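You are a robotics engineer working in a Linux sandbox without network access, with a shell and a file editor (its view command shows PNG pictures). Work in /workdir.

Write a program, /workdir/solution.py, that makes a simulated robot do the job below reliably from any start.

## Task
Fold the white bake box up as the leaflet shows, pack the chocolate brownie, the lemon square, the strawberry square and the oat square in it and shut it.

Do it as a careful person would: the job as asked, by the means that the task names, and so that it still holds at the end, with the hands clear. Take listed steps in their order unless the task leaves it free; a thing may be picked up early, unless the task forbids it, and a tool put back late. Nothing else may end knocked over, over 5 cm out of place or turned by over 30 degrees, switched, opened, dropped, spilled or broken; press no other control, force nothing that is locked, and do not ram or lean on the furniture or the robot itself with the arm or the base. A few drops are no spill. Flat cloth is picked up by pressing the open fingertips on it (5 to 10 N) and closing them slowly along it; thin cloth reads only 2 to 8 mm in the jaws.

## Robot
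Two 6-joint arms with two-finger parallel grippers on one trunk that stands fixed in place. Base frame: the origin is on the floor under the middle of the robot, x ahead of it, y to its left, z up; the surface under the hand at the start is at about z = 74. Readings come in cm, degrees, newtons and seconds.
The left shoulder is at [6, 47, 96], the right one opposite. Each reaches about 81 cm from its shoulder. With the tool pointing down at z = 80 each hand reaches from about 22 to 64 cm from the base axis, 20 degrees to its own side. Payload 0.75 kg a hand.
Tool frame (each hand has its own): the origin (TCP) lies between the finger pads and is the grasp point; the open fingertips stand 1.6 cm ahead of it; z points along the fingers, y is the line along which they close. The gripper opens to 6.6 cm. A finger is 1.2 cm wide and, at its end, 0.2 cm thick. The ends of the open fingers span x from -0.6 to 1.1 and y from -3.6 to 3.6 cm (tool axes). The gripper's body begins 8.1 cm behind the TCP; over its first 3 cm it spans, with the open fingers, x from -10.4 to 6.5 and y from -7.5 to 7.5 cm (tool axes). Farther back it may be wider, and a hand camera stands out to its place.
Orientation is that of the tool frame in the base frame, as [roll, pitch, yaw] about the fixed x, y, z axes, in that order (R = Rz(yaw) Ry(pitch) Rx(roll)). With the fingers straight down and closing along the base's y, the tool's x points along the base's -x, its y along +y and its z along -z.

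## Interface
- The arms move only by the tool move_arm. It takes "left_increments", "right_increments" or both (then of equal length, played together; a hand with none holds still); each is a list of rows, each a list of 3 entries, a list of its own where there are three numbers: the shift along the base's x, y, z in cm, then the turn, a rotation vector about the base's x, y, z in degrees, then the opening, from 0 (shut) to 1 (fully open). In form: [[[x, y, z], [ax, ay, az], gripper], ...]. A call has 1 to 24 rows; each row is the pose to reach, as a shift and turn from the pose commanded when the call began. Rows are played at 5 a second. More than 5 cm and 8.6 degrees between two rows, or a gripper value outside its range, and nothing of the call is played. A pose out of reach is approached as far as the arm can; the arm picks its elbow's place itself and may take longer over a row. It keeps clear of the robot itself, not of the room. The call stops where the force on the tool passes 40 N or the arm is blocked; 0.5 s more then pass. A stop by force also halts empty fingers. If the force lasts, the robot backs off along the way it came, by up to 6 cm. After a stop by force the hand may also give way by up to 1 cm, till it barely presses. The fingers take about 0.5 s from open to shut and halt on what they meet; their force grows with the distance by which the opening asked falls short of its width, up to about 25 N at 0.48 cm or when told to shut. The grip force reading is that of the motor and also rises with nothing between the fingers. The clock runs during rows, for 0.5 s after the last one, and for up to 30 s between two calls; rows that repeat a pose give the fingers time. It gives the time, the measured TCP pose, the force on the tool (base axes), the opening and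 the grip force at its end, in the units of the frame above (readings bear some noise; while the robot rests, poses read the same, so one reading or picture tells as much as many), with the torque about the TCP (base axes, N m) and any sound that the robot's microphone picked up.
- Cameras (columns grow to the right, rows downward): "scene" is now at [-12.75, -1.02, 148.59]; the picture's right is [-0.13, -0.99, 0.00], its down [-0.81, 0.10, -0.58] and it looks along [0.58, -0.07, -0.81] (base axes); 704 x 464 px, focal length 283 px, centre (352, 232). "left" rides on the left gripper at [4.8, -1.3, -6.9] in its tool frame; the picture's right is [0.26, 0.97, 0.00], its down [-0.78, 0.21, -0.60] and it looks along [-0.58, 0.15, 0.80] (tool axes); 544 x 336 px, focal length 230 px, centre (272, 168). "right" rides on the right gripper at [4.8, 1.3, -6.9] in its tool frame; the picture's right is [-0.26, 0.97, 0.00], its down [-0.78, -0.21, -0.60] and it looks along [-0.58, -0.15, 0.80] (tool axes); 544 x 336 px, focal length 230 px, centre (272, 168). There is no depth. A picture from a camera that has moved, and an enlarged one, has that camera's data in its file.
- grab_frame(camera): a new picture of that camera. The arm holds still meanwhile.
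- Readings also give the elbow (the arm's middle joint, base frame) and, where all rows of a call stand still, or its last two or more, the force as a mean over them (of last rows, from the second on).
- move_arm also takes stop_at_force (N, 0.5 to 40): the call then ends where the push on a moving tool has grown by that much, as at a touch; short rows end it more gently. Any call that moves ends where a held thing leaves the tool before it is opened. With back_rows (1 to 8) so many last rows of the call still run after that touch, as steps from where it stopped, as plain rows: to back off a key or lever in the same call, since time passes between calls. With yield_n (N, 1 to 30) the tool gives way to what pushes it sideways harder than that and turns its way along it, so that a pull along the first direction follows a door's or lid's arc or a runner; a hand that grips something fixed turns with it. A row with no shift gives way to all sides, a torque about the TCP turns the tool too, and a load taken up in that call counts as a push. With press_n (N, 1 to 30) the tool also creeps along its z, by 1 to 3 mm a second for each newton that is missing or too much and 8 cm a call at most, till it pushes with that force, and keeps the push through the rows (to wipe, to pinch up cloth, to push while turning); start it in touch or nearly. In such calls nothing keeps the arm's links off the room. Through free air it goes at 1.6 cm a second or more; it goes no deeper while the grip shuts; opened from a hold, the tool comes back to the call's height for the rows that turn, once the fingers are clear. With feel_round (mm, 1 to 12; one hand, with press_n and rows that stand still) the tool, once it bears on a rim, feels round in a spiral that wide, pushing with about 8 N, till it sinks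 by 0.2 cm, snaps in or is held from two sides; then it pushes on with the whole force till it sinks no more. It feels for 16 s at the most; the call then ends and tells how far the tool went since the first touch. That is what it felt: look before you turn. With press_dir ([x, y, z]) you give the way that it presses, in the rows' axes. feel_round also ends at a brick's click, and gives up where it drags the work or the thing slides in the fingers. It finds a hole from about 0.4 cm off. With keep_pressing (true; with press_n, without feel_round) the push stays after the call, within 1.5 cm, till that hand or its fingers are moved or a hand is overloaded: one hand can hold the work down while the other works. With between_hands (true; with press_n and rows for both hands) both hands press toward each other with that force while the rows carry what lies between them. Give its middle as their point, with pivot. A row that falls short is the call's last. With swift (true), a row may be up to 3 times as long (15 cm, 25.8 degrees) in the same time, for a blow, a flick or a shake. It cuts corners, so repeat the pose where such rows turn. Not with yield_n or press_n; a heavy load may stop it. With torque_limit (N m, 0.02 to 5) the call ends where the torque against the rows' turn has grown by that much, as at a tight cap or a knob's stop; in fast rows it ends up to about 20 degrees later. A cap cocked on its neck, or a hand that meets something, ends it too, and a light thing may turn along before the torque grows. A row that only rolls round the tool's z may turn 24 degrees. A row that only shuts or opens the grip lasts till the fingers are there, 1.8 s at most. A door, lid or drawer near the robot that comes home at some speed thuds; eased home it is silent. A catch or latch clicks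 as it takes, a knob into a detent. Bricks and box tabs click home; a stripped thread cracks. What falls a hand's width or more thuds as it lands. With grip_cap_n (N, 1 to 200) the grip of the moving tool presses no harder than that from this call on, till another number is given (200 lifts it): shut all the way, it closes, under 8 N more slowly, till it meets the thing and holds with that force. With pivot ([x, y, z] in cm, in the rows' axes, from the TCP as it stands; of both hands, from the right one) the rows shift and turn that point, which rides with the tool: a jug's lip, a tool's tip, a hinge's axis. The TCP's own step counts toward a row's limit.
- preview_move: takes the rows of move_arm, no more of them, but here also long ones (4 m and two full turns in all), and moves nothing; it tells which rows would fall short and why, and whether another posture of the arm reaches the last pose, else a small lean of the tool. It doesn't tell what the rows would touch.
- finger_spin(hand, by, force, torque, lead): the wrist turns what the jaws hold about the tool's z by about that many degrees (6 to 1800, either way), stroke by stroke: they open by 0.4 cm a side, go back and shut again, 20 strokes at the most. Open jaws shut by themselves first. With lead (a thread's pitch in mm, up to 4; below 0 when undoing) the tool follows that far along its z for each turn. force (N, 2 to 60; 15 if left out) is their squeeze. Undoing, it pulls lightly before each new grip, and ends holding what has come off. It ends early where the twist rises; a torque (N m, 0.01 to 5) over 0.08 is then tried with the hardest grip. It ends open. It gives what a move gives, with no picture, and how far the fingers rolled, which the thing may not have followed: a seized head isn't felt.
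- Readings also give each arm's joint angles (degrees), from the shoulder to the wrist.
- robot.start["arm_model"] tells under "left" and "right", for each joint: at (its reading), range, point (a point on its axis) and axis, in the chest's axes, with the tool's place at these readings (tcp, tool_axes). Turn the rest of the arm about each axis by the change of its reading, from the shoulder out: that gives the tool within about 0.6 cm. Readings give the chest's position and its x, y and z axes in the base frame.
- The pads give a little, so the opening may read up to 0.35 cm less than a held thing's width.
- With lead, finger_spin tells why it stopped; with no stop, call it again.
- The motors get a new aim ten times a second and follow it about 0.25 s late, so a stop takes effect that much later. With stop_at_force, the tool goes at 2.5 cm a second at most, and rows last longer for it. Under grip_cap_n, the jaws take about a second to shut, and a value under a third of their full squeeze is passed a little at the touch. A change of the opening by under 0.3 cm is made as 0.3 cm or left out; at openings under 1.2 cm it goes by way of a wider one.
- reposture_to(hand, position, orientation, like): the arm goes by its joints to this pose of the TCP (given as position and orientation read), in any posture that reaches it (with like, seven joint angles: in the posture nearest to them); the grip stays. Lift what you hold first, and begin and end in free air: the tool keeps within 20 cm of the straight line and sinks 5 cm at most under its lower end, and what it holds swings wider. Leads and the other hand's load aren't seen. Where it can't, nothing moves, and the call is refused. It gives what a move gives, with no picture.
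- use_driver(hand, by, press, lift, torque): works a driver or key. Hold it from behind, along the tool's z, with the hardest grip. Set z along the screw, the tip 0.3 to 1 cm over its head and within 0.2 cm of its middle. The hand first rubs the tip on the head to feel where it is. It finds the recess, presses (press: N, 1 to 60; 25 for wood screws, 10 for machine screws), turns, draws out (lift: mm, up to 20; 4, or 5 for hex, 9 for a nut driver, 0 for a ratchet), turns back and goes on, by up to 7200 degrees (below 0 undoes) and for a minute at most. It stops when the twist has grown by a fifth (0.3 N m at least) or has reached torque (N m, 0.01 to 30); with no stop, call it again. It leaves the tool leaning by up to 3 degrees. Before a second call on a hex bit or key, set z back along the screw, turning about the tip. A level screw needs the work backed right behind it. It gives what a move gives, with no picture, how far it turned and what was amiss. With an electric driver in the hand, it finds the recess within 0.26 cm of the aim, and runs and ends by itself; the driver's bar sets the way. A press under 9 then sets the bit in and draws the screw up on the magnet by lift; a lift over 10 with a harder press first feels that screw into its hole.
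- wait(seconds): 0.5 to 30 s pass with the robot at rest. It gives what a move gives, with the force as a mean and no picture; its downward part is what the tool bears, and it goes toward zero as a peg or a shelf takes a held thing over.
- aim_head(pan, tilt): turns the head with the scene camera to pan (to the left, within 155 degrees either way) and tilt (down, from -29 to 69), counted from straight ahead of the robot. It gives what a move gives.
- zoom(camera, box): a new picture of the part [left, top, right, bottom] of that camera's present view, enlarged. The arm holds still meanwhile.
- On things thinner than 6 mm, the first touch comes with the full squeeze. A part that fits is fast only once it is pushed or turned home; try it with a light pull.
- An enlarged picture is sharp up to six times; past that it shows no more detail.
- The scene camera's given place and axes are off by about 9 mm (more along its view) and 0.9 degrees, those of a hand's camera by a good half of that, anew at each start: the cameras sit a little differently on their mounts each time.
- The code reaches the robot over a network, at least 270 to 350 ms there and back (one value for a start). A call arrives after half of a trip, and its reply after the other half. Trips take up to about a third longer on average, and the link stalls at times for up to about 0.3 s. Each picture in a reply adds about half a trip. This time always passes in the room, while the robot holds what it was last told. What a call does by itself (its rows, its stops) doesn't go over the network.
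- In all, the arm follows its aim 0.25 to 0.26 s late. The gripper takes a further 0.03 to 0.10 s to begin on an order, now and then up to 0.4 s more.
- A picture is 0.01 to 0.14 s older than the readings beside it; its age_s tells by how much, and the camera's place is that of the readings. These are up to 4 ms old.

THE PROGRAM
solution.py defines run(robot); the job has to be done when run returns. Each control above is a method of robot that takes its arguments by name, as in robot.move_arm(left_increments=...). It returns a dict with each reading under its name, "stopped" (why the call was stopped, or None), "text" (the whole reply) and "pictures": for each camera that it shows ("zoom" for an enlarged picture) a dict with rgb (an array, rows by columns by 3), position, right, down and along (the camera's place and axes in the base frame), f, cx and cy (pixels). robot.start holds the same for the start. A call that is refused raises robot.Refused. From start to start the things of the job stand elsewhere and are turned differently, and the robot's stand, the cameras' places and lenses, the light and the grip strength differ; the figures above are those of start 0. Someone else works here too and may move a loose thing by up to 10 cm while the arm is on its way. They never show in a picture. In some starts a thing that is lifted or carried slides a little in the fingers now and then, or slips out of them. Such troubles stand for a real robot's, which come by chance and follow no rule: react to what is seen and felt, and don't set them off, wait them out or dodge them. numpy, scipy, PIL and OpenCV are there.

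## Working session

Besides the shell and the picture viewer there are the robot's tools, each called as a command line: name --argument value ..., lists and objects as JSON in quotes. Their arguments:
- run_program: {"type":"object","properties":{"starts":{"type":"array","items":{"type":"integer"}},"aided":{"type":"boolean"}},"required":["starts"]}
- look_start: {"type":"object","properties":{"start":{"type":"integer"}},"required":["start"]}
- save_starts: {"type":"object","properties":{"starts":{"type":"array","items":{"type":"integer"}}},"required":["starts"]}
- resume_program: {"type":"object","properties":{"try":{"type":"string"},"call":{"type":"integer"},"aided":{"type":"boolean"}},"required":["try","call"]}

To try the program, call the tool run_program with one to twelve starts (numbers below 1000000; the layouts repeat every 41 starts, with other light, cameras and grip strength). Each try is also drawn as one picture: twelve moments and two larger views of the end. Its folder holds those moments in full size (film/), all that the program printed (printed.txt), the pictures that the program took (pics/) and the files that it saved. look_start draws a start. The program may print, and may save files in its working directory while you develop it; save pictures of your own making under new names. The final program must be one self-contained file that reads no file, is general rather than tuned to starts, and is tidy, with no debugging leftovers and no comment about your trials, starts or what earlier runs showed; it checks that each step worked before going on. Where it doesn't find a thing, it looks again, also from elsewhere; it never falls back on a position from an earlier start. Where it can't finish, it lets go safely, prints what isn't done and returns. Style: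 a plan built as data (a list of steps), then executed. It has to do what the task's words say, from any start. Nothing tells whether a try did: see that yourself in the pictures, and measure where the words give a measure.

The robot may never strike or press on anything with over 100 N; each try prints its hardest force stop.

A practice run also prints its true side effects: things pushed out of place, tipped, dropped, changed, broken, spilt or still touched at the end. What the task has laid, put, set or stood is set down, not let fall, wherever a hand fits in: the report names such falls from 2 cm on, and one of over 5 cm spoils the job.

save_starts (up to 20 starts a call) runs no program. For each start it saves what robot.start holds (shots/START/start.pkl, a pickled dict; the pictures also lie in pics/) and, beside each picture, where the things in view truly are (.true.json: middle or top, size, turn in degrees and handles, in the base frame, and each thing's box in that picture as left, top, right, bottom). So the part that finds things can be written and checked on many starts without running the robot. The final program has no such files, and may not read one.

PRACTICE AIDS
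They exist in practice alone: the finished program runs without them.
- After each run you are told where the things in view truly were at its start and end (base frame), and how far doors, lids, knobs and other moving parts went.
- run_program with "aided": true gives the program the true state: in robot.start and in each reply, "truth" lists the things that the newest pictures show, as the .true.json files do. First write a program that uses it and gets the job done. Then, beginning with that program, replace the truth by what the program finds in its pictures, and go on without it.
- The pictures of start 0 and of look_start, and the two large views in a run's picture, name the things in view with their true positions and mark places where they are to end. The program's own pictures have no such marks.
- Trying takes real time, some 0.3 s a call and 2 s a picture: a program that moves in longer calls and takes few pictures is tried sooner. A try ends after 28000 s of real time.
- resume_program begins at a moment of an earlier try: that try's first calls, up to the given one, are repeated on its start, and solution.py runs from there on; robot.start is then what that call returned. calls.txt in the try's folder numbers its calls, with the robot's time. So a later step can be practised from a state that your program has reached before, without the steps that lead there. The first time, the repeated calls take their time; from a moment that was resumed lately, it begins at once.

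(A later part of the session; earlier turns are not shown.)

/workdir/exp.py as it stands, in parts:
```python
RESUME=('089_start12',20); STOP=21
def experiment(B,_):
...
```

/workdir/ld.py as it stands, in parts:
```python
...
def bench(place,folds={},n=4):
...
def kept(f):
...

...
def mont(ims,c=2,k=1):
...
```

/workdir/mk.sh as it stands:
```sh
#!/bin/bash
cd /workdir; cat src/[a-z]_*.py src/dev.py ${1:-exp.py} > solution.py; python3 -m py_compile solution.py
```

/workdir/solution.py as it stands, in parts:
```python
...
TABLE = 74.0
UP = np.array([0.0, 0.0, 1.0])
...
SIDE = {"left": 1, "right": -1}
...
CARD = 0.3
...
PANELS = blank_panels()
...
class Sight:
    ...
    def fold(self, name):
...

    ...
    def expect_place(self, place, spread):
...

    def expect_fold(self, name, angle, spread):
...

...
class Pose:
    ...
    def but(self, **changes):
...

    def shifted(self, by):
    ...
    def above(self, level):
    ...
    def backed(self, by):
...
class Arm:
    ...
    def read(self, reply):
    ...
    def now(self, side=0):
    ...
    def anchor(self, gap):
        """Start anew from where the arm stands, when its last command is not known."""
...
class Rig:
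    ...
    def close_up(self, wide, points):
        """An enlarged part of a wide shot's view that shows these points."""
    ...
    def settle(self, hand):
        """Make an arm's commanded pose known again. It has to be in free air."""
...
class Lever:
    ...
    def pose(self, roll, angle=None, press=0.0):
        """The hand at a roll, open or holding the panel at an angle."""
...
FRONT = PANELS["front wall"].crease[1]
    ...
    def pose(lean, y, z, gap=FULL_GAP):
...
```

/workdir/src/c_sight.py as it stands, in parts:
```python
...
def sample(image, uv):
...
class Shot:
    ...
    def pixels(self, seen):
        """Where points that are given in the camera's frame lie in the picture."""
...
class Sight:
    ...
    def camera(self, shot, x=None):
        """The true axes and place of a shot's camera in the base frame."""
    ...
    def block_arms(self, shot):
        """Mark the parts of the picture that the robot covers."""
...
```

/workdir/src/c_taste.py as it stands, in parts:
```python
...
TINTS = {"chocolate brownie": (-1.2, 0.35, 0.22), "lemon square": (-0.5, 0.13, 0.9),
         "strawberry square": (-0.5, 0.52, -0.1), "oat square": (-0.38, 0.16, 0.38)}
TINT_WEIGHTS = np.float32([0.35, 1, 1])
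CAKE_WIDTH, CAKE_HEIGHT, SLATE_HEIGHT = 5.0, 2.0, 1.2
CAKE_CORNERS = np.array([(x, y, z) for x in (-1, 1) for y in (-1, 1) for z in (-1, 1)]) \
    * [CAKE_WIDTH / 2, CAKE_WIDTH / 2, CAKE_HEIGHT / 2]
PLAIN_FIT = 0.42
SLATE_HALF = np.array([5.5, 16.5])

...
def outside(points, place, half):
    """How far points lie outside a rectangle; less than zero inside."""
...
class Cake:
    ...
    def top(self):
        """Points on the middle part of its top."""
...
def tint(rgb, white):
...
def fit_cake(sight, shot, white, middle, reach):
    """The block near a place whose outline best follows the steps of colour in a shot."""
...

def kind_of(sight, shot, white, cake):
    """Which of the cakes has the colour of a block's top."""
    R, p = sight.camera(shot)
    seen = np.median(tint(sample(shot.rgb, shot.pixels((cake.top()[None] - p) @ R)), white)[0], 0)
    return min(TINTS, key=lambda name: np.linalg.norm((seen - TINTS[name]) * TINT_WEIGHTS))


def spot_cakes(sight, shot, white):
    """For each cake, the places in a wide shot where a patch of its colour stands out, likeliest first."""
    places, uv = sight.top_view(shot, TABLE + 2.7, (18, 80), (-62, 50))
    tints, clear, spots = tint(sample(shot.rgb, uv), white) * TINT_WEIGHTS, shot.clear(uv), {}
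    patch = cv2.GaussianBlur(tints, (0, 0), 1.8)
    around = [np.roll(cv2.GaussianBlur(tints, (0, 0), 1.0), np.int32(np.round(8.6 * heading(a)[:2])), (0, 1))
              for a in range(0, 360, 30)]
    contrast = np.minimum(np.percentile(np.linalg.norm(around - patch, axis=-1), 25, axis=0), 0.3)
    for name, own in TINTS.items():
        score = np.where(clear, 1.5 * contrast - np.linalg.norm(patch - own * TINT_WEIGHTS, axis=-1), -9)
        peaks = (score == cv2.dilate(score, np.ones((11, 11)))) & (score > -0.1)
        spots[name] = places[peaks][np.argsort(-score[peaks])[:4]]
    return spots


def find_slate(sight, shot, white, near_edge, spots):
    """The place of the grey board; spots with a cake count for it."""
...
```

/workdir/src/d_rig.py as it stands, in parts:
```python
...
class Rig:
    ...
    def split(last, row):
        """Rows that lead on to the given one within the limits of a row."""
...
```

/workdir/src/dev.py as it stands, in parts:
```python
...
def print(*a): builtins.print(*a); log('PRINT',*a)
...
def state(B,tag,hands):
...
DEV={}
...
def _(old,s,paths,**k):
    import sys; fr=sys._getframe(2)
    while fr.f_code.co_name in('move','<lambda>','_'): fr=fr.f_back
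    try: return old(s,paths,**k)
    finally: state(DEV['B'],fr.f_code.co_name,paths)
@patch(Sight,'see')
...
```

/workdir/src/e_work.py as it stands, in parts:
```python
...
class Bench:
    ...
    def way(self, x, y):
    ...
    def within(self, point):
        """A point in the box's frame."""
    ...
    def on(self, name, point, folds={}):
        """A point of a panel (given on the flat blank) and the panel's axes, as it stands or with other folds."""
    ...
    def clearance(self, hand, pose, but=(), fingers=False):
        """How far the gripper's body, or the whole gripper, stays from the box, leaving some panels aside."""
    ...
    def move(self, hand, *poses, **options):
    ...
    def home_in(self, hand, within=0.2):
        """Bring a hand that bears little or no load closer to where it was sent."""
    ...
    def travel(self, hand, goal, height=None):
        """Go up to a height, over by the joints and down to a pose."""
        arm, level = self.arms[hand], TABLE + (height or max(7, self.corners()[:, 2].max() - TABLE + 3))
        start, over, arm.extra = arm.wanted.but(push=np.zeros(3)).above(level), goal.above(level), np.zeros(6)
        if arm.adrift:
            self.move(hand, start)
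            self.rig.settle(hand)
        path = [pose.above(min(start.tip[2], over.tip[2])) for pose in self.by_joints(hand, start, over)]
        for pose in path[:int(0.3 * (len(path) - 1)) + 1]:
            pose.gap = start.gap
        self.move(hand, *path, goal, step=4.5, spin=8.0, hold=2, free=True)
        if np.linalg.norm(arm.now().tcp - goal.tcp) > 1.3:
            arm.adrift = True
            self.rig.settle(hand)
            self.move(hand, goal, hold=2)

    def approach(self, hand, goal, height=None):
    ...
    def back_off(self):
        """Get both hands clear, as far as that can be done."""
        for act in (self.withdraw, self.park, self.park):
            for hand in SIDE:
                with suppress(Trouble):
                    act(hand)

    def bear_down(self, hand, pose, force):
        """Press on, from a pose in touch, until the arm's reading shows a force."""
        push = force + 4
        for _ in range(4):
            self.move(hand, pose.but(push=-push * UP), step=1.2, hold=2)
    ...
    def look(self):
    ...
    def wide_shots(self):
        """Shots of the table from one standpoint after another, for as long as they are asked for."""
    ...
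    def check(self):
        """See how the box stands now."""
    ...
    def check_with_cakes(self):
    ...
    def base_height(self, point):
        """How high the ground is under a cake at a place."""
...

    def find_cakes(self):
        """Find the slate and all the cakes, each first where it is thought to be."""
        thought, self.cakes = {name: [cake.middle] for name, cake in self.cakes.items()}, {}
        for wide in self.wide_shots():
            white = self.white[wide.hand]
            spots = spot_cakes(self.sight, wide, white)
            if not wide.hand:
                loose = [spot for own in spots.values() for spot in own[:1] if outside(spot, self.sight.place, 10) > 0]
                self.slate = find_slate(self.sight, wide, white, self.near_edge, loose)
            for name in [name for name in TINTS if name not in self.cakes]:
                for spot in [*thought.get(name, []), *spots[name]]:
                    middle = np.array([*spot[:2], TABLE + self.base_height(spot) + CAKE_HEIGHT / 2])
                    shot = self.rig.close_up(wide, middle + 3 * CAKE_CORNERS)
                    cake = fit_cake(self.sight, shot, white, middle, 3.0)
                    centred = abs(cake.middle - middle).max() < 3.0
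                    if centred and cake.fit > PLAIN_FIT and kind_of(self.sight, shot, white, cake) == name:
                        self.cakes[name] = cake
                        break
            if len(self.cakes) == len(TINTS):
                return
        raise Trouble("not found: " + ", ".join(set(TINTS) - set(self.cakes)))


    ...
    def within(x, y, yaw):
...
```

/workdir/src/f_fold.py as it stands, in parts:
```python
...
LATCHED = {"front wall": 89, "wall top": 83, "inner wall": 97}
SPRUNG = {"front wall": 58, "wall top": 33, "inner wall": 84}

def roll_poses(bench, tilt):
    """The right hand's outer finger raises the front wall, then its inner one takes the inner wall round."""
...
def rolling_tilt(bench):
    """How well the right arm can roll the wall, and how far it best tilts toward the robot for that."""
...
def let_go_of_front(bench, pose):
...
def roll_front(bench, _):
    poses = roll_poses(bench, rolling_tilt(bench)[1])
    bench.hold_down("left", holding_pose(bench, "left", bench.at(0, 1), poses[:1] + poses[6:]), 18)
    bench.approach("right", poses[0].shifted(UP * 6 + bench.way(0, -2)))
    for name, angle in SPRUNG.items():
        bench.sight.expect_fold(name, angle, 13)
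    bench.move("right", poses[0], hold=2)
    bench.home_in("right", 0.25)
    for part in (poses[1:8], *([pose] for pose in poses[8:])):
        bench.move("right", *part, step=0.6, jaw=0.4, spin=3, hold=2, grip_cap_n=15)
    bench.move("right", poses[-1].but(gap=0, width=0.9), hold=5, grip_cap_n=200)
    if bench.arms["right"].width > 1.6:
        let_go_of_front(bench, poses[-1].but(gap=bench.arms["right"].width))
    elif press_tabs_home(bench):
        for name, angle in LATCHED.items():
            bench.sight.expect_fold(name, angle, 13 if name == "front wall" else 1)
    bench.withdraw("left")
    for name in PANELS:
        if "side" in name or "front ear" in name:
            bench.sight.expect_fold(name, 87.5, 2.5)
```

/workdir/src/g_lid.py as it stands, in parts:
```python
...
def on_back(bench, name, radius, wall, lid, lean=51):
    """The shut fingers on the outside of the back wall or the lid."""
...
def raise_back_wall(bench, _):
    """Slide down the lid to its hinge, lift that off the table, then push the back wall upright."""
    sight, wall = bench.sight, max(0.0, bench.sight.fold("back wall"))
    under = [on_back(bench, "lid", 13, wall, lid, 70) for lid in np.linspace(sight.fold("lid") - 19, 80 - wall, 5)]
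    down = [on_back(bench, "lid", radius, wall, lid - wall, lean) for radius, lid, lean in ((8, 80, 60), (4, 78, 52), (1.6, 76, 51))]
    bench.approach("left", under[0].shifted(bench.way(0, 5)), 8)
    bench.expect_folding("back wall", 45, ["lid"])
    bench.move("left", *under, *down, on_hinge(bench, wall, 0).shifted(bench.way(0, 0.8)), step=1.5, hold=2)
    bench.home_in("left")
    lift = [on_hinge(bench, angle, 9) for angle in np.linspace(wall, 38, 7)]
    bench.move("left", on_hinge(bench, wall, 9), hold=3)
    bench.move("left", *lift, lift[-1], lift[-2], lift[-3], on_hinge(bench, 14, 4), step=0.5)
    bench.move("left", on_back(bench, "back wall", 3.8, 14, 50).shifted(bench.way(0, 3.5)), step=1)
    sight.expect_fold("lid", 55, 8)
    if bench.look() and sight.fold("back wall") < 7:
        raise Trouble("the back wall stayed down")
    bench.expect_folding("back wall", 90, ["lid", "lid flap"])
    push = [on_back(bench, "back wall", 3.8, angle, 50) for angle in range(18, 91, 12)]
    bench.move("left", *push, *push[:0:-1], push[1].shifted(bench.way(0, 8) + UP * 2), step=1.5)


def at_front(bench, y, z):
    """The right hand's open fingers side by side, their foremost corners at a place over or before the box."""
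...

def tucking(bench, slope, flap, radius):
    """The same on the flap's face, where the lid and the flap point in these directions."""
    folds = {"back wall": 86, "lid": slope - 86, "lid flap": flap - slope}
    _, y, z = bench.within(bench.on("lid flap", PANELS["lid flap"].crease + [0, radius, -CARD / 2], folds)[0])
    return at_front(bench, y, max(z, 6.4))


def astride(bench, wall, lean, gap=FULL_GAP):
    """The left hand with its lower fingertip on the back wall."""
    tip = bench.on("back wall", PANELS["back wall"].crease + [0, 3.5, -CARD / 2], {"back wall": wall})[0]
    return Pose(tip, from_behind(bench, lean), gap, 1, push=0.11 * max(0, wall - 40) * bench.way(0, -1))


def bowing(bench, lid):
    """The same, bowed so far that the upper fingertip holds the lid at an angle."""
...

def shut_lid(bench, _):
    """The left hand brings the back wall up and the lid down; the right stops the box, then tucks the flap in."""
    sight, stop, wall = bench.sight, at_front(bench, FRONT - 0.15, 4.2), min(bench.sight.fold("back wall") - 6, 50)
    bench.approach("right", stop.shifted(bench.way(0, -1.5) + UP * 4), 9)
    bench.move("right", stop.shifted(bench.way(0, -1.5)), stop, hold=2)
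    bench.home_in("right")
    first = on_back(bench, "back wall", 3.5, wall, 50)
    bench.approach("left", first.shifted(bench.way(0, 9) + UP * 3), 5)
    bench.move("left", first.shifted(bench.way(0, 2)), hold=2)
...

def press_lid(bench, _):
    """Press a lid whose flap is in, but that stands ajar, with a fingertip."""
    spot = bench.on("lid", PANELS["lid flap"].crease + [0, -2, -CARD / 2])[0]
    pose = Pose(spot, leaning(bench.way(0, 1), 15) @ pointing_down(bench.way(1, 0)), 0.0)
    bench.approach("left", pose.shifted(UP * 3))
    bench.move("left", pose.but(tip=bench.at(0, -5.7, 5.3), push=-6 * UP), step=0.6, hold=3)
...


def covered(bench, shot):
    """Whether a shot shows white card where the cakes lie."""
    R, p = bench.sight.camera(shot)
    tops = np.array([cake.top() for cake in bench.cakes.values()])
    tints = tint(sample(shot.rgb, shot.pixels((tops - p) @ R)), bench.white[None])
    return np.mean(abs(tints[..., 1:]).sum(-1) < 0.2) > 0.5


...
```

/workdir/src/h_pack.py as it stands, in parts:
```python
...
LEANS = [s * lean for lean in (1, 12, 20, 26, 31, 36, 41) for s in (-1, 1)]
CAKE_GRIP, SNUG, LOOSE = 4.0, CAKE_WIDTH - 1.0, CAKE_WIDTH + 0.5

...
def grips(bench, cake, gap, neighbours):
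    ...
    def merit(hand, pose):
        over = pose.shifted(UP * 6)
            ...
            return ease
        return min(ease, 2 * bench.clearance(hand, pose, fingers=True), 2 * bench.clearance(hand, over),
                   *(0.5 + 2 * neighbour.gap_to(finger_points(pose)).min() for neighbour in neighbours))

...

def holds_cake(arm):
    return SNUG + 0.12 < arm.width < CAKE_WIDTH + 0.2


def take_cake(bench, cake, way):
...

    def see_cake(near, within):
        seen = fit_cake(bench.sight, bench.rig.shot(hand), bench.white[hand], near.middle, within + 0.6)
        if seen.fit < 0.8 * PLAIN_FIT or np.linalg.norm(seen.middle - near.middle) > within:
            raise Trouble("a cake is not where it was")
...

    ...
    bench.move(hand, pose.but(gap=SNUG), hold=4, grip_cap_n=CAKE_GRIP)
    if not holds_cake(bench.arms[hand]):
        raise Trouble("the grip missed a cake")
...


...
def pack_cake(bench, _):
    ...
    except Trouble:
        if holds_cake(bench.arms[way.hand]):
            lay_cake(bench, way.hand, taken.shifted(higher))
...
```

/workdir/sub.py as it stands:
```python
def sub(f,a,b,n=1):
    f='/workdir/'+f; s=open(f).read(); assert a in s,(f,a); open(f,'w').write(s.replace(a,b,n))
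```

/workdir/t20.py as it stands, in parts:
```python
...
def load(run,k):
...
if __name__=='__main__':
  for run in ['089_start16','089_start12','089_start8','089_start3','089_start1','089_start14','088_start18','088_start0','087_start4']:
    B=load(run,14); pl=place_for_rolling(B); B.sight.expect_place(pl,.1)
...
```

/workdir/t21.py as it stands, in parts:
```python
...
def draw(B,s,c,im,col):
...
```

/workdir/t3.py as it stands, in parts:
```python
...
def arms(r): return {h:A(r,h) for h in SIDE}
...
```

View /tmp/m.png

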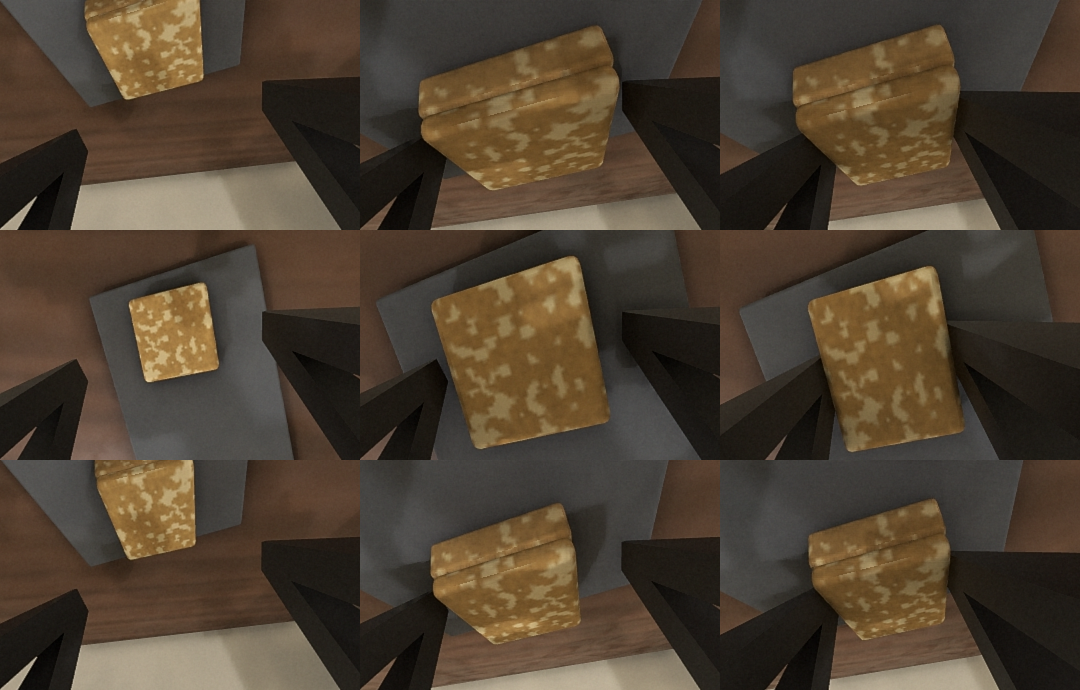

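```bash
cd /workdir; cat > /tmp/e.py <<'E'
from sub import sub
sub('src/c_taste.py',"spots[name] = places[peaks][np.argsort(-score[peaks])[:4]]","spots[name] = places[peaks][np.argsort(-score[peaks])]")
sub('src/c_taste.py',"(score > -0.1)","(score > -0.2)")
E
PYTHONPATH=. python3 /tmp/e.py; echo > exp.py; ./mk.sh; cat > t22.py <<'E'
from t20 import *
for run in ('089_start8','089_start12','089_start3','089_start1','089_start14','089_start16','088_start0','088_start18','087_start4'):
    B=load(run,2); f=sorted(glob.glob(f'/workdir/runs/{run}/keep/*_cakes.pkl'))[0]; s,S,T=kept(f); S.block_arms(s); w=B.white[None]
    spots=spot_cakes(S,s,w); out=[]
    for name in TINTS:
        d=np.linalg.norm((spots[name]-T[name]['centre'])[:,:2],axis=1); on=[k for k,p in enumerate(spots[name]) if outside(p,B.slate,SLATE_HALF)<0]
        k=int(d.argmin()); c=fit_cake(S,s,w,np.array([*spots[name][k][:2],76.2]),3.0); R,p=S.camera(s)
        seen=np.median(tint(sample(s.rgb,s.pixels((c.top()[None]-p)@R)),w)[0],0)
        out.append('%s %d/%d on%d d%.1f f%.2f t%.2f'%(name[:3],k,len(d),on.index(k) if k in on else -1,d[k],c.fit,np.linalg.norm((seen-TINTS[name])*TINT_WEIGHTS)))
    print(run,' | '.join(out))
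E
python3 t22.py
```

```text
089_start8 cho 0/75 on0 d2.2 f0.17 t0.08 | lem 0/2 on0 d1.1 f0.40 t0.10 | str 0/42 on0 d1.9 f0.24 t0.11 | oat 0/46 on0 d2.6 f0.36 t0.08
089_start12 cho 0/70 on0 d0.6 f0.18 t0.08 | lem 0/2 on0 d1.6 f0.32 t0.10 | str 0/43 on0 d1.3 f0.20 t0.11 | oat 0/41 on0 d1.5 f0.21 t0.07
089_start3 cho 0/84 on0 d0.6 f0.20 t0.09 | lem 0/2 on0 d1.7 f0.34 t0.10 | str 1/43 on1 d1.5 f0.20 t0.12 | oat 0/57 on0 d1.8 f0.30 t0.08
089_start1 cho 0/69 on0 d1.4 f0.28 t0.09 | lem 0/2 on0 d0.8 f0.40 t0.12 | str 0/49 on0 d1.3 f0.29 t0.12 | oat 0/48 on0 d1.9 f0.39 t0.08
089_start14 cho 0/59 on0 d0.6 f0.20 t0.07 | lem 0/2 on0 d1.5 f0.41 t0.09 | str 0/40 on0 d1.4 f0.27 t0.12 | oat 0/40 on0 d1.6 f0.38 t0.07
089_start16 cho 0/76 on0 d1.6 f0.21 t0.04 | lem 0/2 on0 d1.0 f0.38 t0.08 | str 0/36 on0 d1.7 f0.32 t0.08 | oat 0/45 on0 d1.6 f0.44 t0.05
088_start0 cho 0/72 on0 d1.9 f0.17 t0.09 | lem 0/2 on0 d1.6 f0.31 t0.10 | str 0/39 on0 d2.1 f0.24 t0.11 | oat 0/45 on0 d1.1 f0.35 t0.08
088_start18 cho 0/82 on0 d1.6 f0.24 t0.09 | lem 0/2 on0 d1.2 f0.35 t0.09 | str 0/39 on0 d1.4 f0.25 t0.11 | oat 0/43 on0 d1.8 f0.37 t0.07
087_start4 cho 0/88 on0 d2.0 f0.22 t0.06 | lem 0/2 on0 d1.6 f0.24 t0.11 | str 0/37 on0 d1.7 f0.23 t0.09 | oat 0/39 on0 d1.0 f0.20 t0.06
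```

```bash
cd /workdir; cat > /tmp/v.py <<'E'
import sys; sys.path.insert(0,'/workdir')
from t21 import *
run='089_start8'; B=load(run,2); S=B.sight; w=B.white[None]
fs=sorted(glob.glob(f'/workdir/runs/{run}/pics/*.png'),key=lambda f:int(f.split('/')[-1].split('_')[0])); k=[i for i,f in enumerate(fs) if 'scene' in f]; print([fs[i][-14:] for i in k][:6])
s0,_,T=kept(sorted(glob.glob(f'/workdir/runs/{run}/keep/*_cakes.pkl'))[0]); S.block_arms(s0); spot=spot_cakes(S,s0,w)['chocolate brownie'][0]; print(spot,T['chocolate brownie']['centre'])
ims=[]
for f in fs[k[3]+1:k[3]+3]:
    s=pic(run,f.split('/')[-1][:-4],None); R,p=S.camera(s); mid=np.array([*spot[:2],76.2]); print(f[-14:],s.pixels((mid-p)@R))
    c=fit_cake(S,s,w,mid,3.0); print(c,kind_of(S,s,w,c)); im=s.rgb[...,::-1].copy(); draw(B,s,c,im,(0,255,0)); ims.append(im)
    t=tint(cv2.GaussianBlur(s.rgb,(0,0),.8),w); ims.append(cv2.cvtColor(np.uint8(np.clip(2.5*(t[...,1]+t[...,2]),0,1.1)*230),cv2.COLOR_GRAY2BGR)); break
mont(ims,2,.6)
E
python3 /tmp/v.py
```

```text
['/000_scene.png', '/010_scene.png', '/083_scene.png', '/087_scene.png', '/812_scene.png', '/851_scene.png']
[ 60.5 -29.   76.7] [62.3, -30.2, 76.2]
s/088_zoom.png [340.21 231.39]
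Cake(middle=array([ 61.9 , -29.98,  76.2 ]), yaw=np.float64(41.0), fit=np.float64(0.41367332140604657)) chocolate brownie
```

View /tmp/m.png

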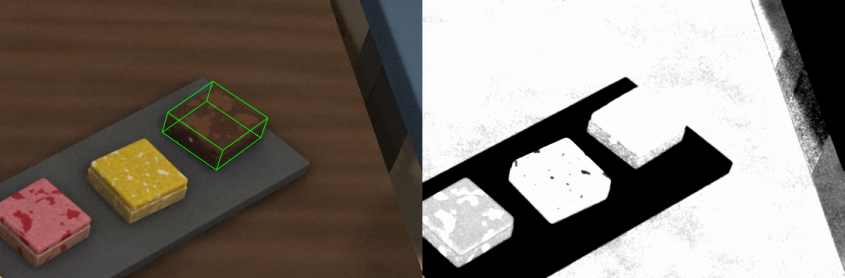

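```bash
cd /workdir
cat > /tmp/e.py <<'E'
from sub import sub
# --- cakes: seeing
sub('src/c_taste.py','''PLAIN_FIT = 0.42
''','''PLAIN_FIT, FAINT_FIT = 0.42, 0.28
''')
sub('src/c_taste.py','''def kind_of(sight, shot, white, cake):
    """Which of the cakes has the colour of a block's top."""
    R, p = sight.camera(shot)
    seen = np.median(tint(sample(shot.rgb, shot.pixels((cake.top()[None] - p) @ R)), white)[0], 0)
    return min(TINTS, key=lambda name: np.linalg.norm((seen - TINTS[name]) * TINT_WEIGHTS))
''','''def top_tint(sight, shot, white, cake):
    """The colour that a shot shows where a block's top is."""
    R, p = sight.camera(shot)
    return np.median(tint(sample(shot.rgb, shot.pixels((cake.top()[None] - p) @ R)), white)[0], 0)


def coloured(seen):
    return abs(seen[1:]).sum() > 0.25


def kind_of(seen):
    """Which of the cakes, if any, has a colour."""
    if coloured(seen):
        return min(TINTS, key=lambda name: np.linalg.norm((seen - TINTS[name]) * TINT_WEIGHTS))
''')
sub('src/e_work.py','''    def find_cakes(self):
        """Find the slate and all the cakes, each first where it is thought to be."""
        thought, self.cakes = {name: [cake.middle] for name, cake in self.cakes.items()}, {}
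        for wide in self.wide_shots():
            white = self.white[wide.hand]
            spots = spot_cakes(self.sight, wide, white)
            if not wide.hand:
                loose = [spot for own in spots.values() for spot in own[:1] if outside(spot, self.sight.place, 10) > 0]
                self.slate = find_slate(self.sight, wide, white, self.near_edge, loose)
            for name in [name for name in TINTS if name not in self.cakes]:
                for spot in [*thought.get(name, []), *spots[name]]:
                    middle = np.array([*spot[:2], TABLE + self.base_height(spot) + CAKE_HEIGHT / 2])
                    shot = self.rig.close_up(wide, middle + 3 * CAKE_CORNERS)
                    cake = fit_cake(self.sight, shot, white, middle, 3.0)
                    centred = abs(cake.middle - middle).max() < 3.0
                    if centred and cake.fit > PLAIN_FIT and kind_of(self.sight, shot, white, cake) == name:
                        self.cakes[name] = cake
                        break
            if len(self.cakes) == len(TINTS):
                return
''','''    def cake_near(self, wide, spot, name):
        """A certain cake, if a close-up shows it near a spot."""
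        white, middle = self.white[wide.hand], np.array([*spot[:2], TABLE + self.base_height(spot) + CAKE_HEIGHT / 2])
        shot = self.rig.close_up(wide, middle + 3 * CAKE_CORNERS)
        cake = fit_cake(self.sight, shot, white, middle, 3.2)
        plain = cake.fit > (FAINT_FIT if self.base_height(cake.middle) else PLAIN_FIT)
        if plain and abs(cake.middle - middle).max() < 3.2 and kind_of(top_tint(self.sight, shot, white, cake)) == name:
            return cake

    def find_cakes(self):
        """Find the slate and the cakes: first where they were, then on the slate or in the box, then beside these."""
        thought, self.cakes = {name: [cake.middle] for name, cake in self.cakes.items()}, {}
        for count, wide in enumerate(self.wide_shots()):
            spots = spot_cakes(self.sight, wide, self.white[wide.hand], self.near_edge)
            if not wide.hand:
                loose = [spot for own in spots.values() for spot in own[:1] if outside(spot, self.sight.place, 10) > 0]
                self.slate = find_slate(self.sight, wide, self.white[None], self.near_edge, loose)
            for name in [name for name in TINTS if name not in self.cakes]:
                likely = [spot for spot in spots[name] if self.base_height(spot)]
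                stray = [spot for spot in spots[name] if count and not self.base_height(spot)
                         and min(outside(spot, self.slate, SLATE_HALF), outside(spot, self.sight.place, 8)) < 12]
                for spot in [*thought.get(name, []), *likely[:3], *stray[:4]]:
                    if cake := self.cake_near(wide, spot, name):
                        self.cakes[name] = cake
                        break
            if len(self.cakes) == len(TINTS):
                return
''')
sub('src/c_taste.py','''def spot_cakes(sight, shot, white):''','''def spot_cakes(sight, shot, white, near_edge):''')
sub('src/c_taste.py','''TABLE + 2.7, (18, 80), (-62, 50))''','''TABLE + 2.7, (near_edge, 80), (-62, 50))''')
# --- cakes: gripping
sub('src/h_pack.py','''CAKE_GRIP, SNUG, LOOSE = 4.0, CAKE_WIDTH - 1.0, CAKE_WIDTH + 0.5''','''CAKE_GRIP, SNUG, LOOSE = 3.0, CAKE_WIDTH - 0.7, CAKE_WIDTH + 0.5''')
sub('src/h_pack.py','''def holds_cake(arm):
    return SNUG + 0.12 < arm.width < CAKE_WIDTH + 0.2
''','''def holds_cake(bench, hand):
    """Whether the jaws are closed and either press on something or, by the hand's camera, have a cake between them."""
    arm = bench.arms[hand]
    between = Cake(arm.now().backed(0.8).tip)
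    return arm.width < CAKE_WIDTH + 0.2 and (
        arm.grip > 1.2 or coloured(top_tint(bench.sight, bench.rig.shot(hand), bench.white[hand], between)))
''')
s=open('src/h_pack.py').read()
s=s.replace('holds_cake(bench.arms[hand])','holds_cake(bench, hand)').replace('holds_cake(bench.arms[way.hand])','holds_cake(bench, way.hand)')
s=s.replace('seen.fit < 0.8 * PLAIN_FIT','seen.fit < FAINT_FIT').replace('2 * bench.clearance(hand, over),','0.7 * bench.clearance(hand, over),')
open('src/h_pack.py','w').write(s)
# --- lid
sub('src/g_lid.py','''def covered(bench, shot):
    """Whether a shot shows white card where the cakes lie."""
    R, p = bench.sight.camera(shot)
    tops = np.array([cake.top() for cake in bench.cakes.values()])
    tints = tint(sample(shot.rgb, shot.pixels((tops - p) @ R)), bench.white[None])
    return np.mean(abs(tints[..., 1:]).sum(-1) < 0.2) > 0.5
''','''def covered(bench, shot):
    """Whether a shot shows white card where the cakes lie."""
    return sum(coloured(top_tint(bench.sight, shot, bench.white[None], cake)) for cake in bench.cakes.values()) < 2
''')
s=open('src/g_lid.py').read()
a=s.index('def tucking('); b=s.index('def astride(')
s=s[:a]+'''def under_flap(bench, slope, flap):
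    """The same with the flap's edge on their upper sides, where the lid and the flap point in these directions."""
    panel, folds = PANELS["lid flap"], {"back wall": 88, "lid": slope - 88, "lid flap": flap - slope}
    _, y, z = bench.within(bench.on("lid flap", panel.crease + panel.out * panel.length - UP * CARD / 2, folds)[0])
    return at_front(bench, y + 0.55, max(z - 0.9, 6.2))


'''+s[b:]
a=s.index('def shut_lid('); b=s.index('def press_lid(')
s=s[:a]+'''def bring_lid_over(bench):
    """The left hand brings the back wall up and the lid half way down, while the right one stops the box."""
    stop, wall = at_front(bench, FRONT - 0.15, 4.2), min(bench.sight.fold("back wall") - 6, 50)
    bench.approach("right", stop.shifted(bench.way(0, -1.5) + UP * 4), 9)
    bench.move("right", stop.shifted(bench.way(0, -1.5)), stop, hold=2)
    bench.home_in("right")
    first = on_back(bench, "back wall", 3.5, wall, 50)
    bench.approach("left", first.shifted(bench.way(0, 9) + UP * 3), 5)
    bench.move("left", first.shifted(bench.way(0, 2)), hold=2)
    bench.home_in("left", 0.3)
    bench.move("left", first, on_back(bench, "back wall", 3.5, wall + 16, 50, 56), astride(bench, 66, 60, 0.0),
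               astride(bench, 70, 64, 0.0), step=1.5)
    bench.move("left", astride(bench, 70, 66), astride(bench, 80, 62), astride(bench, 89, 56), bowing(bench, 60),
               bowing(bench, 66), step=1.5, spin=4, jaw=1)
    bench.move("right", at_front(bench, -12, 4.5), at_front(bench, -12.5, 9), hold=2)


def shut_lid(bench, _):
    """The right hand carries the flap's edge in over the front wall, and the left one bows the lid down.

    The edge clings to the fingers, and slips off them only while they slide along it as the jaws close.
    """
    sight = bench.sight
    bring_lid_over(bench)
    bows = {lid: bowing(bench, lid) for lid in (72, 76, 80, 84, 87, 91, 95)}
    sight.expect_place(sight.place + bench.way(0, -0.4), 0.3)
    for name, angle, spread in (("back wall", 89, 2), ("lid", 64, 4), ("lid flap", sight.fold("lid flap"), 4)):
        sight.expect_fold(name, angle, spread)
    bench.look()
    slope, push = sight.fold("back wall") + sight.fold("lid"), 5 * bench.way(0, 1)
    arc = [under_flap(bench, slope, flap) for flap in np.linspace(slope + sight.fold("lid flap"), 250, 5)]
    bench.move("right", arc[0].shifted(bench.way(0, -1.3)), hold=2)
    bench.home_in("right")
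    bench.move("right", *[pose.but(push=push) for pose in arc], step=0.8)
    for lid, y, gap in ((72, -6.7, 6.6), (76, -6.8, 5.0), (80, -6.95, 3.5), (84, -7.15, 2.4), (87, -7.3, 1.3)):
        tucking = at_front(bench, y, 6.3).but(gap=gap, push=push)
        bench.rig.move({"left": [bows[lid]], "right": [tucking]}, spin=2, step=0.5, jaw=0.4)
    bench.move("right", *[at_front(bench, y, z).but(gap=gap) for y, z in ((-8.4, 6.7), (-14, 7))], step=1)
    bench.move("left", bows[91], bows[95], spin=2, hold=2)
    off = bows[95].but(push=np.zeros(3))
    bench.move("left", off.shifted(bench.way(0, 0.6) + UP * 0.6), off.shifted(bench.way(0, 2) + UP * 3), step=0.5)


'''+s[b:]
s=s.replace('''    bench.approach("left", under[0].shifted(bench.way(0, 5)), 8)''','''    under = [pose.above(TABLE + 5.6) for pose in under]
    bench.approach("left", under[0].shifted(bench.way(0, 5)), 8)''')
open('src/g_lid.py','w').write(s)
E
PYTHONPATH=. python3 /tmp/e.py; cat > exp.py <<'E'
RESUME=('089_start12',20); STOP=99
_restore=restore
def restore(B,path):
    _restore(B,path); B.holding=None
    for a in B.arms.values(): a.read(B.rig.robot.start); a.anchor(6.6)
    for h in SIDE: B.rig.settle(h)
    B.check_with_cakes()
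E
./mk.sh; python3 -c "
import ast;ast.parse(open('/workdir/solution.py').read())"; cat mock.py | head -60
```

```text
"""kinematic dry run of the whole plan: python3 mock.py start"""
import sys,glob,json
from ld import *
n=int(sys.argv[1]); T=layout(n); LIM={}
def flag(kind,v):
    k=(M.DEV['k'],kind)
    if v<min(0,LIM.get(k,9)):
        fr=sys._getframe(1)
        while fr.f_code.co_name in('move','<lambda>','_','play','act','call','f','move_arm','<listcomp>'): fr=fr.f_back
        WHO[k]=fr.f_code.co_name+'<'+fr.f_back.f_code.co_name+(str(np.degrees(RB.q[kind.split()[0]]).round()) if 'joint' in kind else '')
    LIM[k]=min(LIM.get(k,9),v)
WHO={}
class Robot:
    class Refused(Exception): pass
    def __init__(s):
        s.start=pickle.load(open(f'/workdir/shots/{n}/start.pkl','rb')); s.start.pop('truth',0); S=Sight(); s.arms={h:Arm(h,S,s.start) for h in SIDE}
        s.pose={h:forward(h,a.q_read) for h,a in s.arms.items()}; s.q={h:a.q_read for h,a in s.arms.items()}; s.g={h:1 for h in SIDE}
    def reply(s):
        r=dict(stopped=None,text='time')
        for h,(p,R) in s.pose.items():
            q=s.q[h]=inverse(h,p,R,s.q[h])
            r.update({h+'_position':list(p),h+'_orientation':list(Rotation.from_matrix(R).as_euler('xyz',degrees=True)),h+'_joint angles':list(np.degrees(np.insert(q,2,0))),h+'_width':s.g[h]*6.6,h+'_gripper_force':9,h+'_ft_force':[0,0,18],h+'_torque':[0,0,0]})
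        return r
    def move_arm(s,**k):
        B=M.DEV['B']
        for h in SIDE:
            rows=k.get(h+'_increments')
            if rows:
                assert len(rows)<=24; p,R=s.pose[h]
                for d,a,g in rows:
                    s.pose[h]=(p+d,rotation(np.radians(a))@R); s.g[h]=g; q=s.q[h]=inverse(h,*s.pose[h],s.q[h])
                    flag(h+' joint',np.degrees(min(*(q-JOINT_LOW),*(JOINT_HIGH-q)))); flag(h+' reach',.05-np.linalg.norm(forward(h,q)[0]-s.pose[h][0]))
        r=s.reply()
        for h,a in B.arms.items():
            if h+'_increments' in k:
                p,R=forward(h,a.q_wanted)
                r.update({h+'_position':list(p),h+'_orientation':list(Rotation.from_matrix(R).as_euler('xyz',degrees=True)),h+'_width':4.3 if a.wanted.gap==SNUG else a.wanted.opening})
        if k.get('grip_cap_n')==6: r['text']+='\nheard: click, click'
        return r
    def reposture_to(s,hand,position,orientation,like=None): s.pose[hand]=(np.array(position),Rotation.from_euler('xyz',orientation,degrees=True).as_matrix()); return s.reply()
    def aim_head(s,**k): return s.reply()
    def grab_frame(s,camera): return dict(text='',pictures={camera:s.start['pictures'][camera]})
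    def zoom(s,camera,box): return dict(text='',pictures={'zoom':s.start['pictures']['scene']})
@patch(Arm,'command_for')
def _(old,arm,po):
    c=old(arm,po); B=M.DEV['B']; h=arm.hand; k=M.DEV['k']
    if k>1:
        flag(h+' room',B.room(h,po)+2); flag(h+' headroom',B.headroom(h,po))
        if k not in(18,19,21): flag(h+' box',B.clearance(h,po,[M.DEV.get('moving','')]))
        a,b=(arm_spheres(x,y.q_wanted,y.wanted.opening) for x,y in B.arms.items()); flag('apart',(np.linalg.norm(a[:,None,:3]-b[:,:3],axis=2)-a[:,None,3]-b[:,3]).min())
        pts=finger_points(po); flag(h+' slate',np.maximum(outside(pts,B.slate,SLATE_HALF),pts[:,2]-75.2).min()-.2*(k!=20))
        if k!=20: flag(h+' cake',min(c.gap_to(pts).min() for c in B.cakes.values())-.5)
        if {'travel','carry'}&{sys._getframe(i).f_code.co_name for i in range(2,8)}: flag(h+' travel',B.clearance(h,po,fingers=True)-.2)
    return c
CAKES={k:Cake(np.array(T[k]['centre']),T[k]['yaw'],.8) for k in TINTS}
def survey(B,_):
    b=T['white bake box']; B.sight.expect_place([*b['centre'][:2],b['yaw']],.1); B.white=dict.fromkeys(['left','right',None]); B.overview=B.rig.shot()
    sl=T['slate board']; B.slate=np.array([*sl['centre'][:2],sl['yaw']])
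    B.near_edge={3:29.5}.get(n,17); B.far_edge=max(LEAFLET_FOOT,B.corners()[:,0].max()-5)
M.survey=survey
```

```bash
cd /workdir; cat > /tmp/e.py <<'E'
from sub import sub
sub('src/e_work.py','''        self.move(hand, *path, goal, step=4.5, spin=8.0, hold=2, free=True)''','''        slowing = [goal.shifted(UP * left) for left in (4.5, 2.2, 0.8) if goal.tip[2] + left < over.tip[2]]
        self.move(hand, *path, *slowing, goal, step=4.5, spin=8.0, hold=2, free=True)''')
sub('src/f_fold.py','''SPRUNG = {"front wall": 58, "wall top": 33, "inner wall": 84}''','''SPRUNG = {"front wall": 53, "wall top": 18, "inner wall": 84}''')
sub('src/f_fold.py','''    for part in (poses[1:8], *([pose] for pose in poses[8:])):
        bench.move("right", *part, step=0.6, jaw=0.4, spin=3, hold=2, grip_cap_n=15)
    bench.move("right", poses[-1].but(gap=0, width=0.9), hold=5, grip_cap_n=200)
    if bench.arms["right"].width > 1.6:
        let_go_of_front(bench, poses[-1].but(gap=bench.arms["right"].width))
''','''    with suppress(Trouble):
        for part in (poses[1:8], *([pose] for pose in poses[8:])):
            bench.move("right", *part, step=0.6, jaw=0.4, spin=3, hold=2, grip_cap_n=15)
        bench.move("right", poses[-1].but(gap=0, width=0.9), hold=5, grip_cap_n=200)
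    if right.adrift or right.width > 1.6:
        let_go_of_front(bench, right.now(-1))
''')
sub('src/f_fold.py','''    poses = roll_poses(bench, rolling_tilt(bench)[1])
    bench.hold_down''','''    right, poses = bench.arms["right"], roll_poses(bench, rolling_tilt(bench)[1])
    bench.hold_down''')
sub('src/dev.py','''finally: state(DEV['B'],fr.f_code.co_name,paths)''','''finally: state(DEV['B'],fr.f_code.co_name,SIDE if fr.f_code.co_name in('roll_front','press_tabs_home') else paths)''')
E
PYTHONPATH=. python3 /tmp/e.py; sed -n '60,120p' mock.py; cp exp.py /tmp/exp12.py; echo > exp.py; ./mk.sh
```

```text
M.survey=survey
Bench.find_cakes=lambda B:setattr(B,'cakes',dict(CAKES))
Sight.evidence=lambda S,shot,x:np.ones(50)
Sight.block_arms=lambda S,shot:None
def look(B):
    S=B.sight
    for k,v in M.DEV.pop('ends',{}).items(): S.expect_fold(k,v,.1)
    S.expect_place(S.place,.1); S.doubt(PANELS,.1); return True
Bench.look=look
M.covered=lambda B,s:True
Bench.confirm=lambda B:None
@patch(Bench,'expect_folding')
def _(old,B,name,goal,nb):
    a=B.sight.fold(name); M.DEV['moving']=name; M.DEV.setdefault('ends',{})[name]=max(a,min(a+50,springs_back_to(goal)-{'back wall':7}.get(name,0),{'left side':84,'right side':84}.get(name,99))); old(B,name,goal,nb)
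M.fit_cake=lambda S,shot,w,middle,reach:min(CAKES.values(),key=lambda c:np.linalg.norm(c.middle-middle))
tk,ly=M.take_cake,M.lay_cake
def take(B,cake,way): M.DEV['cake']=[k for k,c in CAKES.items() if c is cake][0]; log('  take',M.DEV['cake'],way); PK.append('%s%s%d:%.2f'%(M.DEV['cake'][0],way.hand[0].upper(),way.lean,way.merit)); return tk(B,cake,way)
def lay(B,h,pose):
    ly(B,h,pose); m=pose.tip-.8*pose.R[:,2]*[1,1,0]; m[2]=74+B.base_height(m)+1; CAKES[M.DEV['cake']]=Cake(m,bearing(pose.R[:,1]),.8)
M.take_cake,M.lay_cake=take,lay; PK=[]; PL=[]
br=M.bring
def bring_(B,goal,closely):
    t='%.0f,%.0f,%.0f'%tuple(goal)
    if t not in PL[-1:]: PL.append(t)
    br(B,goal,closely)
M.bring=bring_
RB=Robot(); M.run(RB); sys.stdout.write('%d %s | %s | %s\n'%(n,' '.join(PL),' '.join(PK),'; '.join('%d %s %.1f %s'%(*k,v,WHO[k]) for k,v in LIM.items() if v<0)))
```

```bash
cd /workdir && ls && wc -l src/*.py && cat exp.py && cat /tmp/exp12.py && ls runs | tail -5
```

```text
__pycache__
calfit.pkl
det.sh
dv.py
exp.py
kin.py
last.sh
ld.py
lib1.py
main.py
mk.sh
mock.py
mont.py
old
pics
roll.py
runs
shots
solution.py
src
start0
sub.py
t1.py
t10.py
t11.py
t12.py
t13.py
t14.py
t15.py
t16.py
t17.py
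t18.py
t19.py
t2.py
t20.py
t21.py
t22.py
t3.py
t4.py
t5.py
t6.py
t7.py
t8.py
t9.py
util.py
vis.py
   179 src/a_base.py
   116 src/b_box.py
   335 src/c_sight.py
   140 src/c_taste.py
   216 src/d_rig.py
    92 src/dev.py
   422 src/e_work.py
   380 src/f_fold.py
   178 src/g_lid.py
   190 src/h_pack.py
    88 src/z_plan.py
  2336 total

RESUME=('089_start12',20); STOP=99
_restore=restore
def restore(B,path):
    _restore(B,path); B.holding=None
    for a in B.arms.values(): a.read(B.rig.robot.start); a.anchor(6.6)
    for h in SIDE: B.rig.settle(h)
    B.check_with_cakes()
089_start14
089_start16
089_start3
089_start8
090_start12
```

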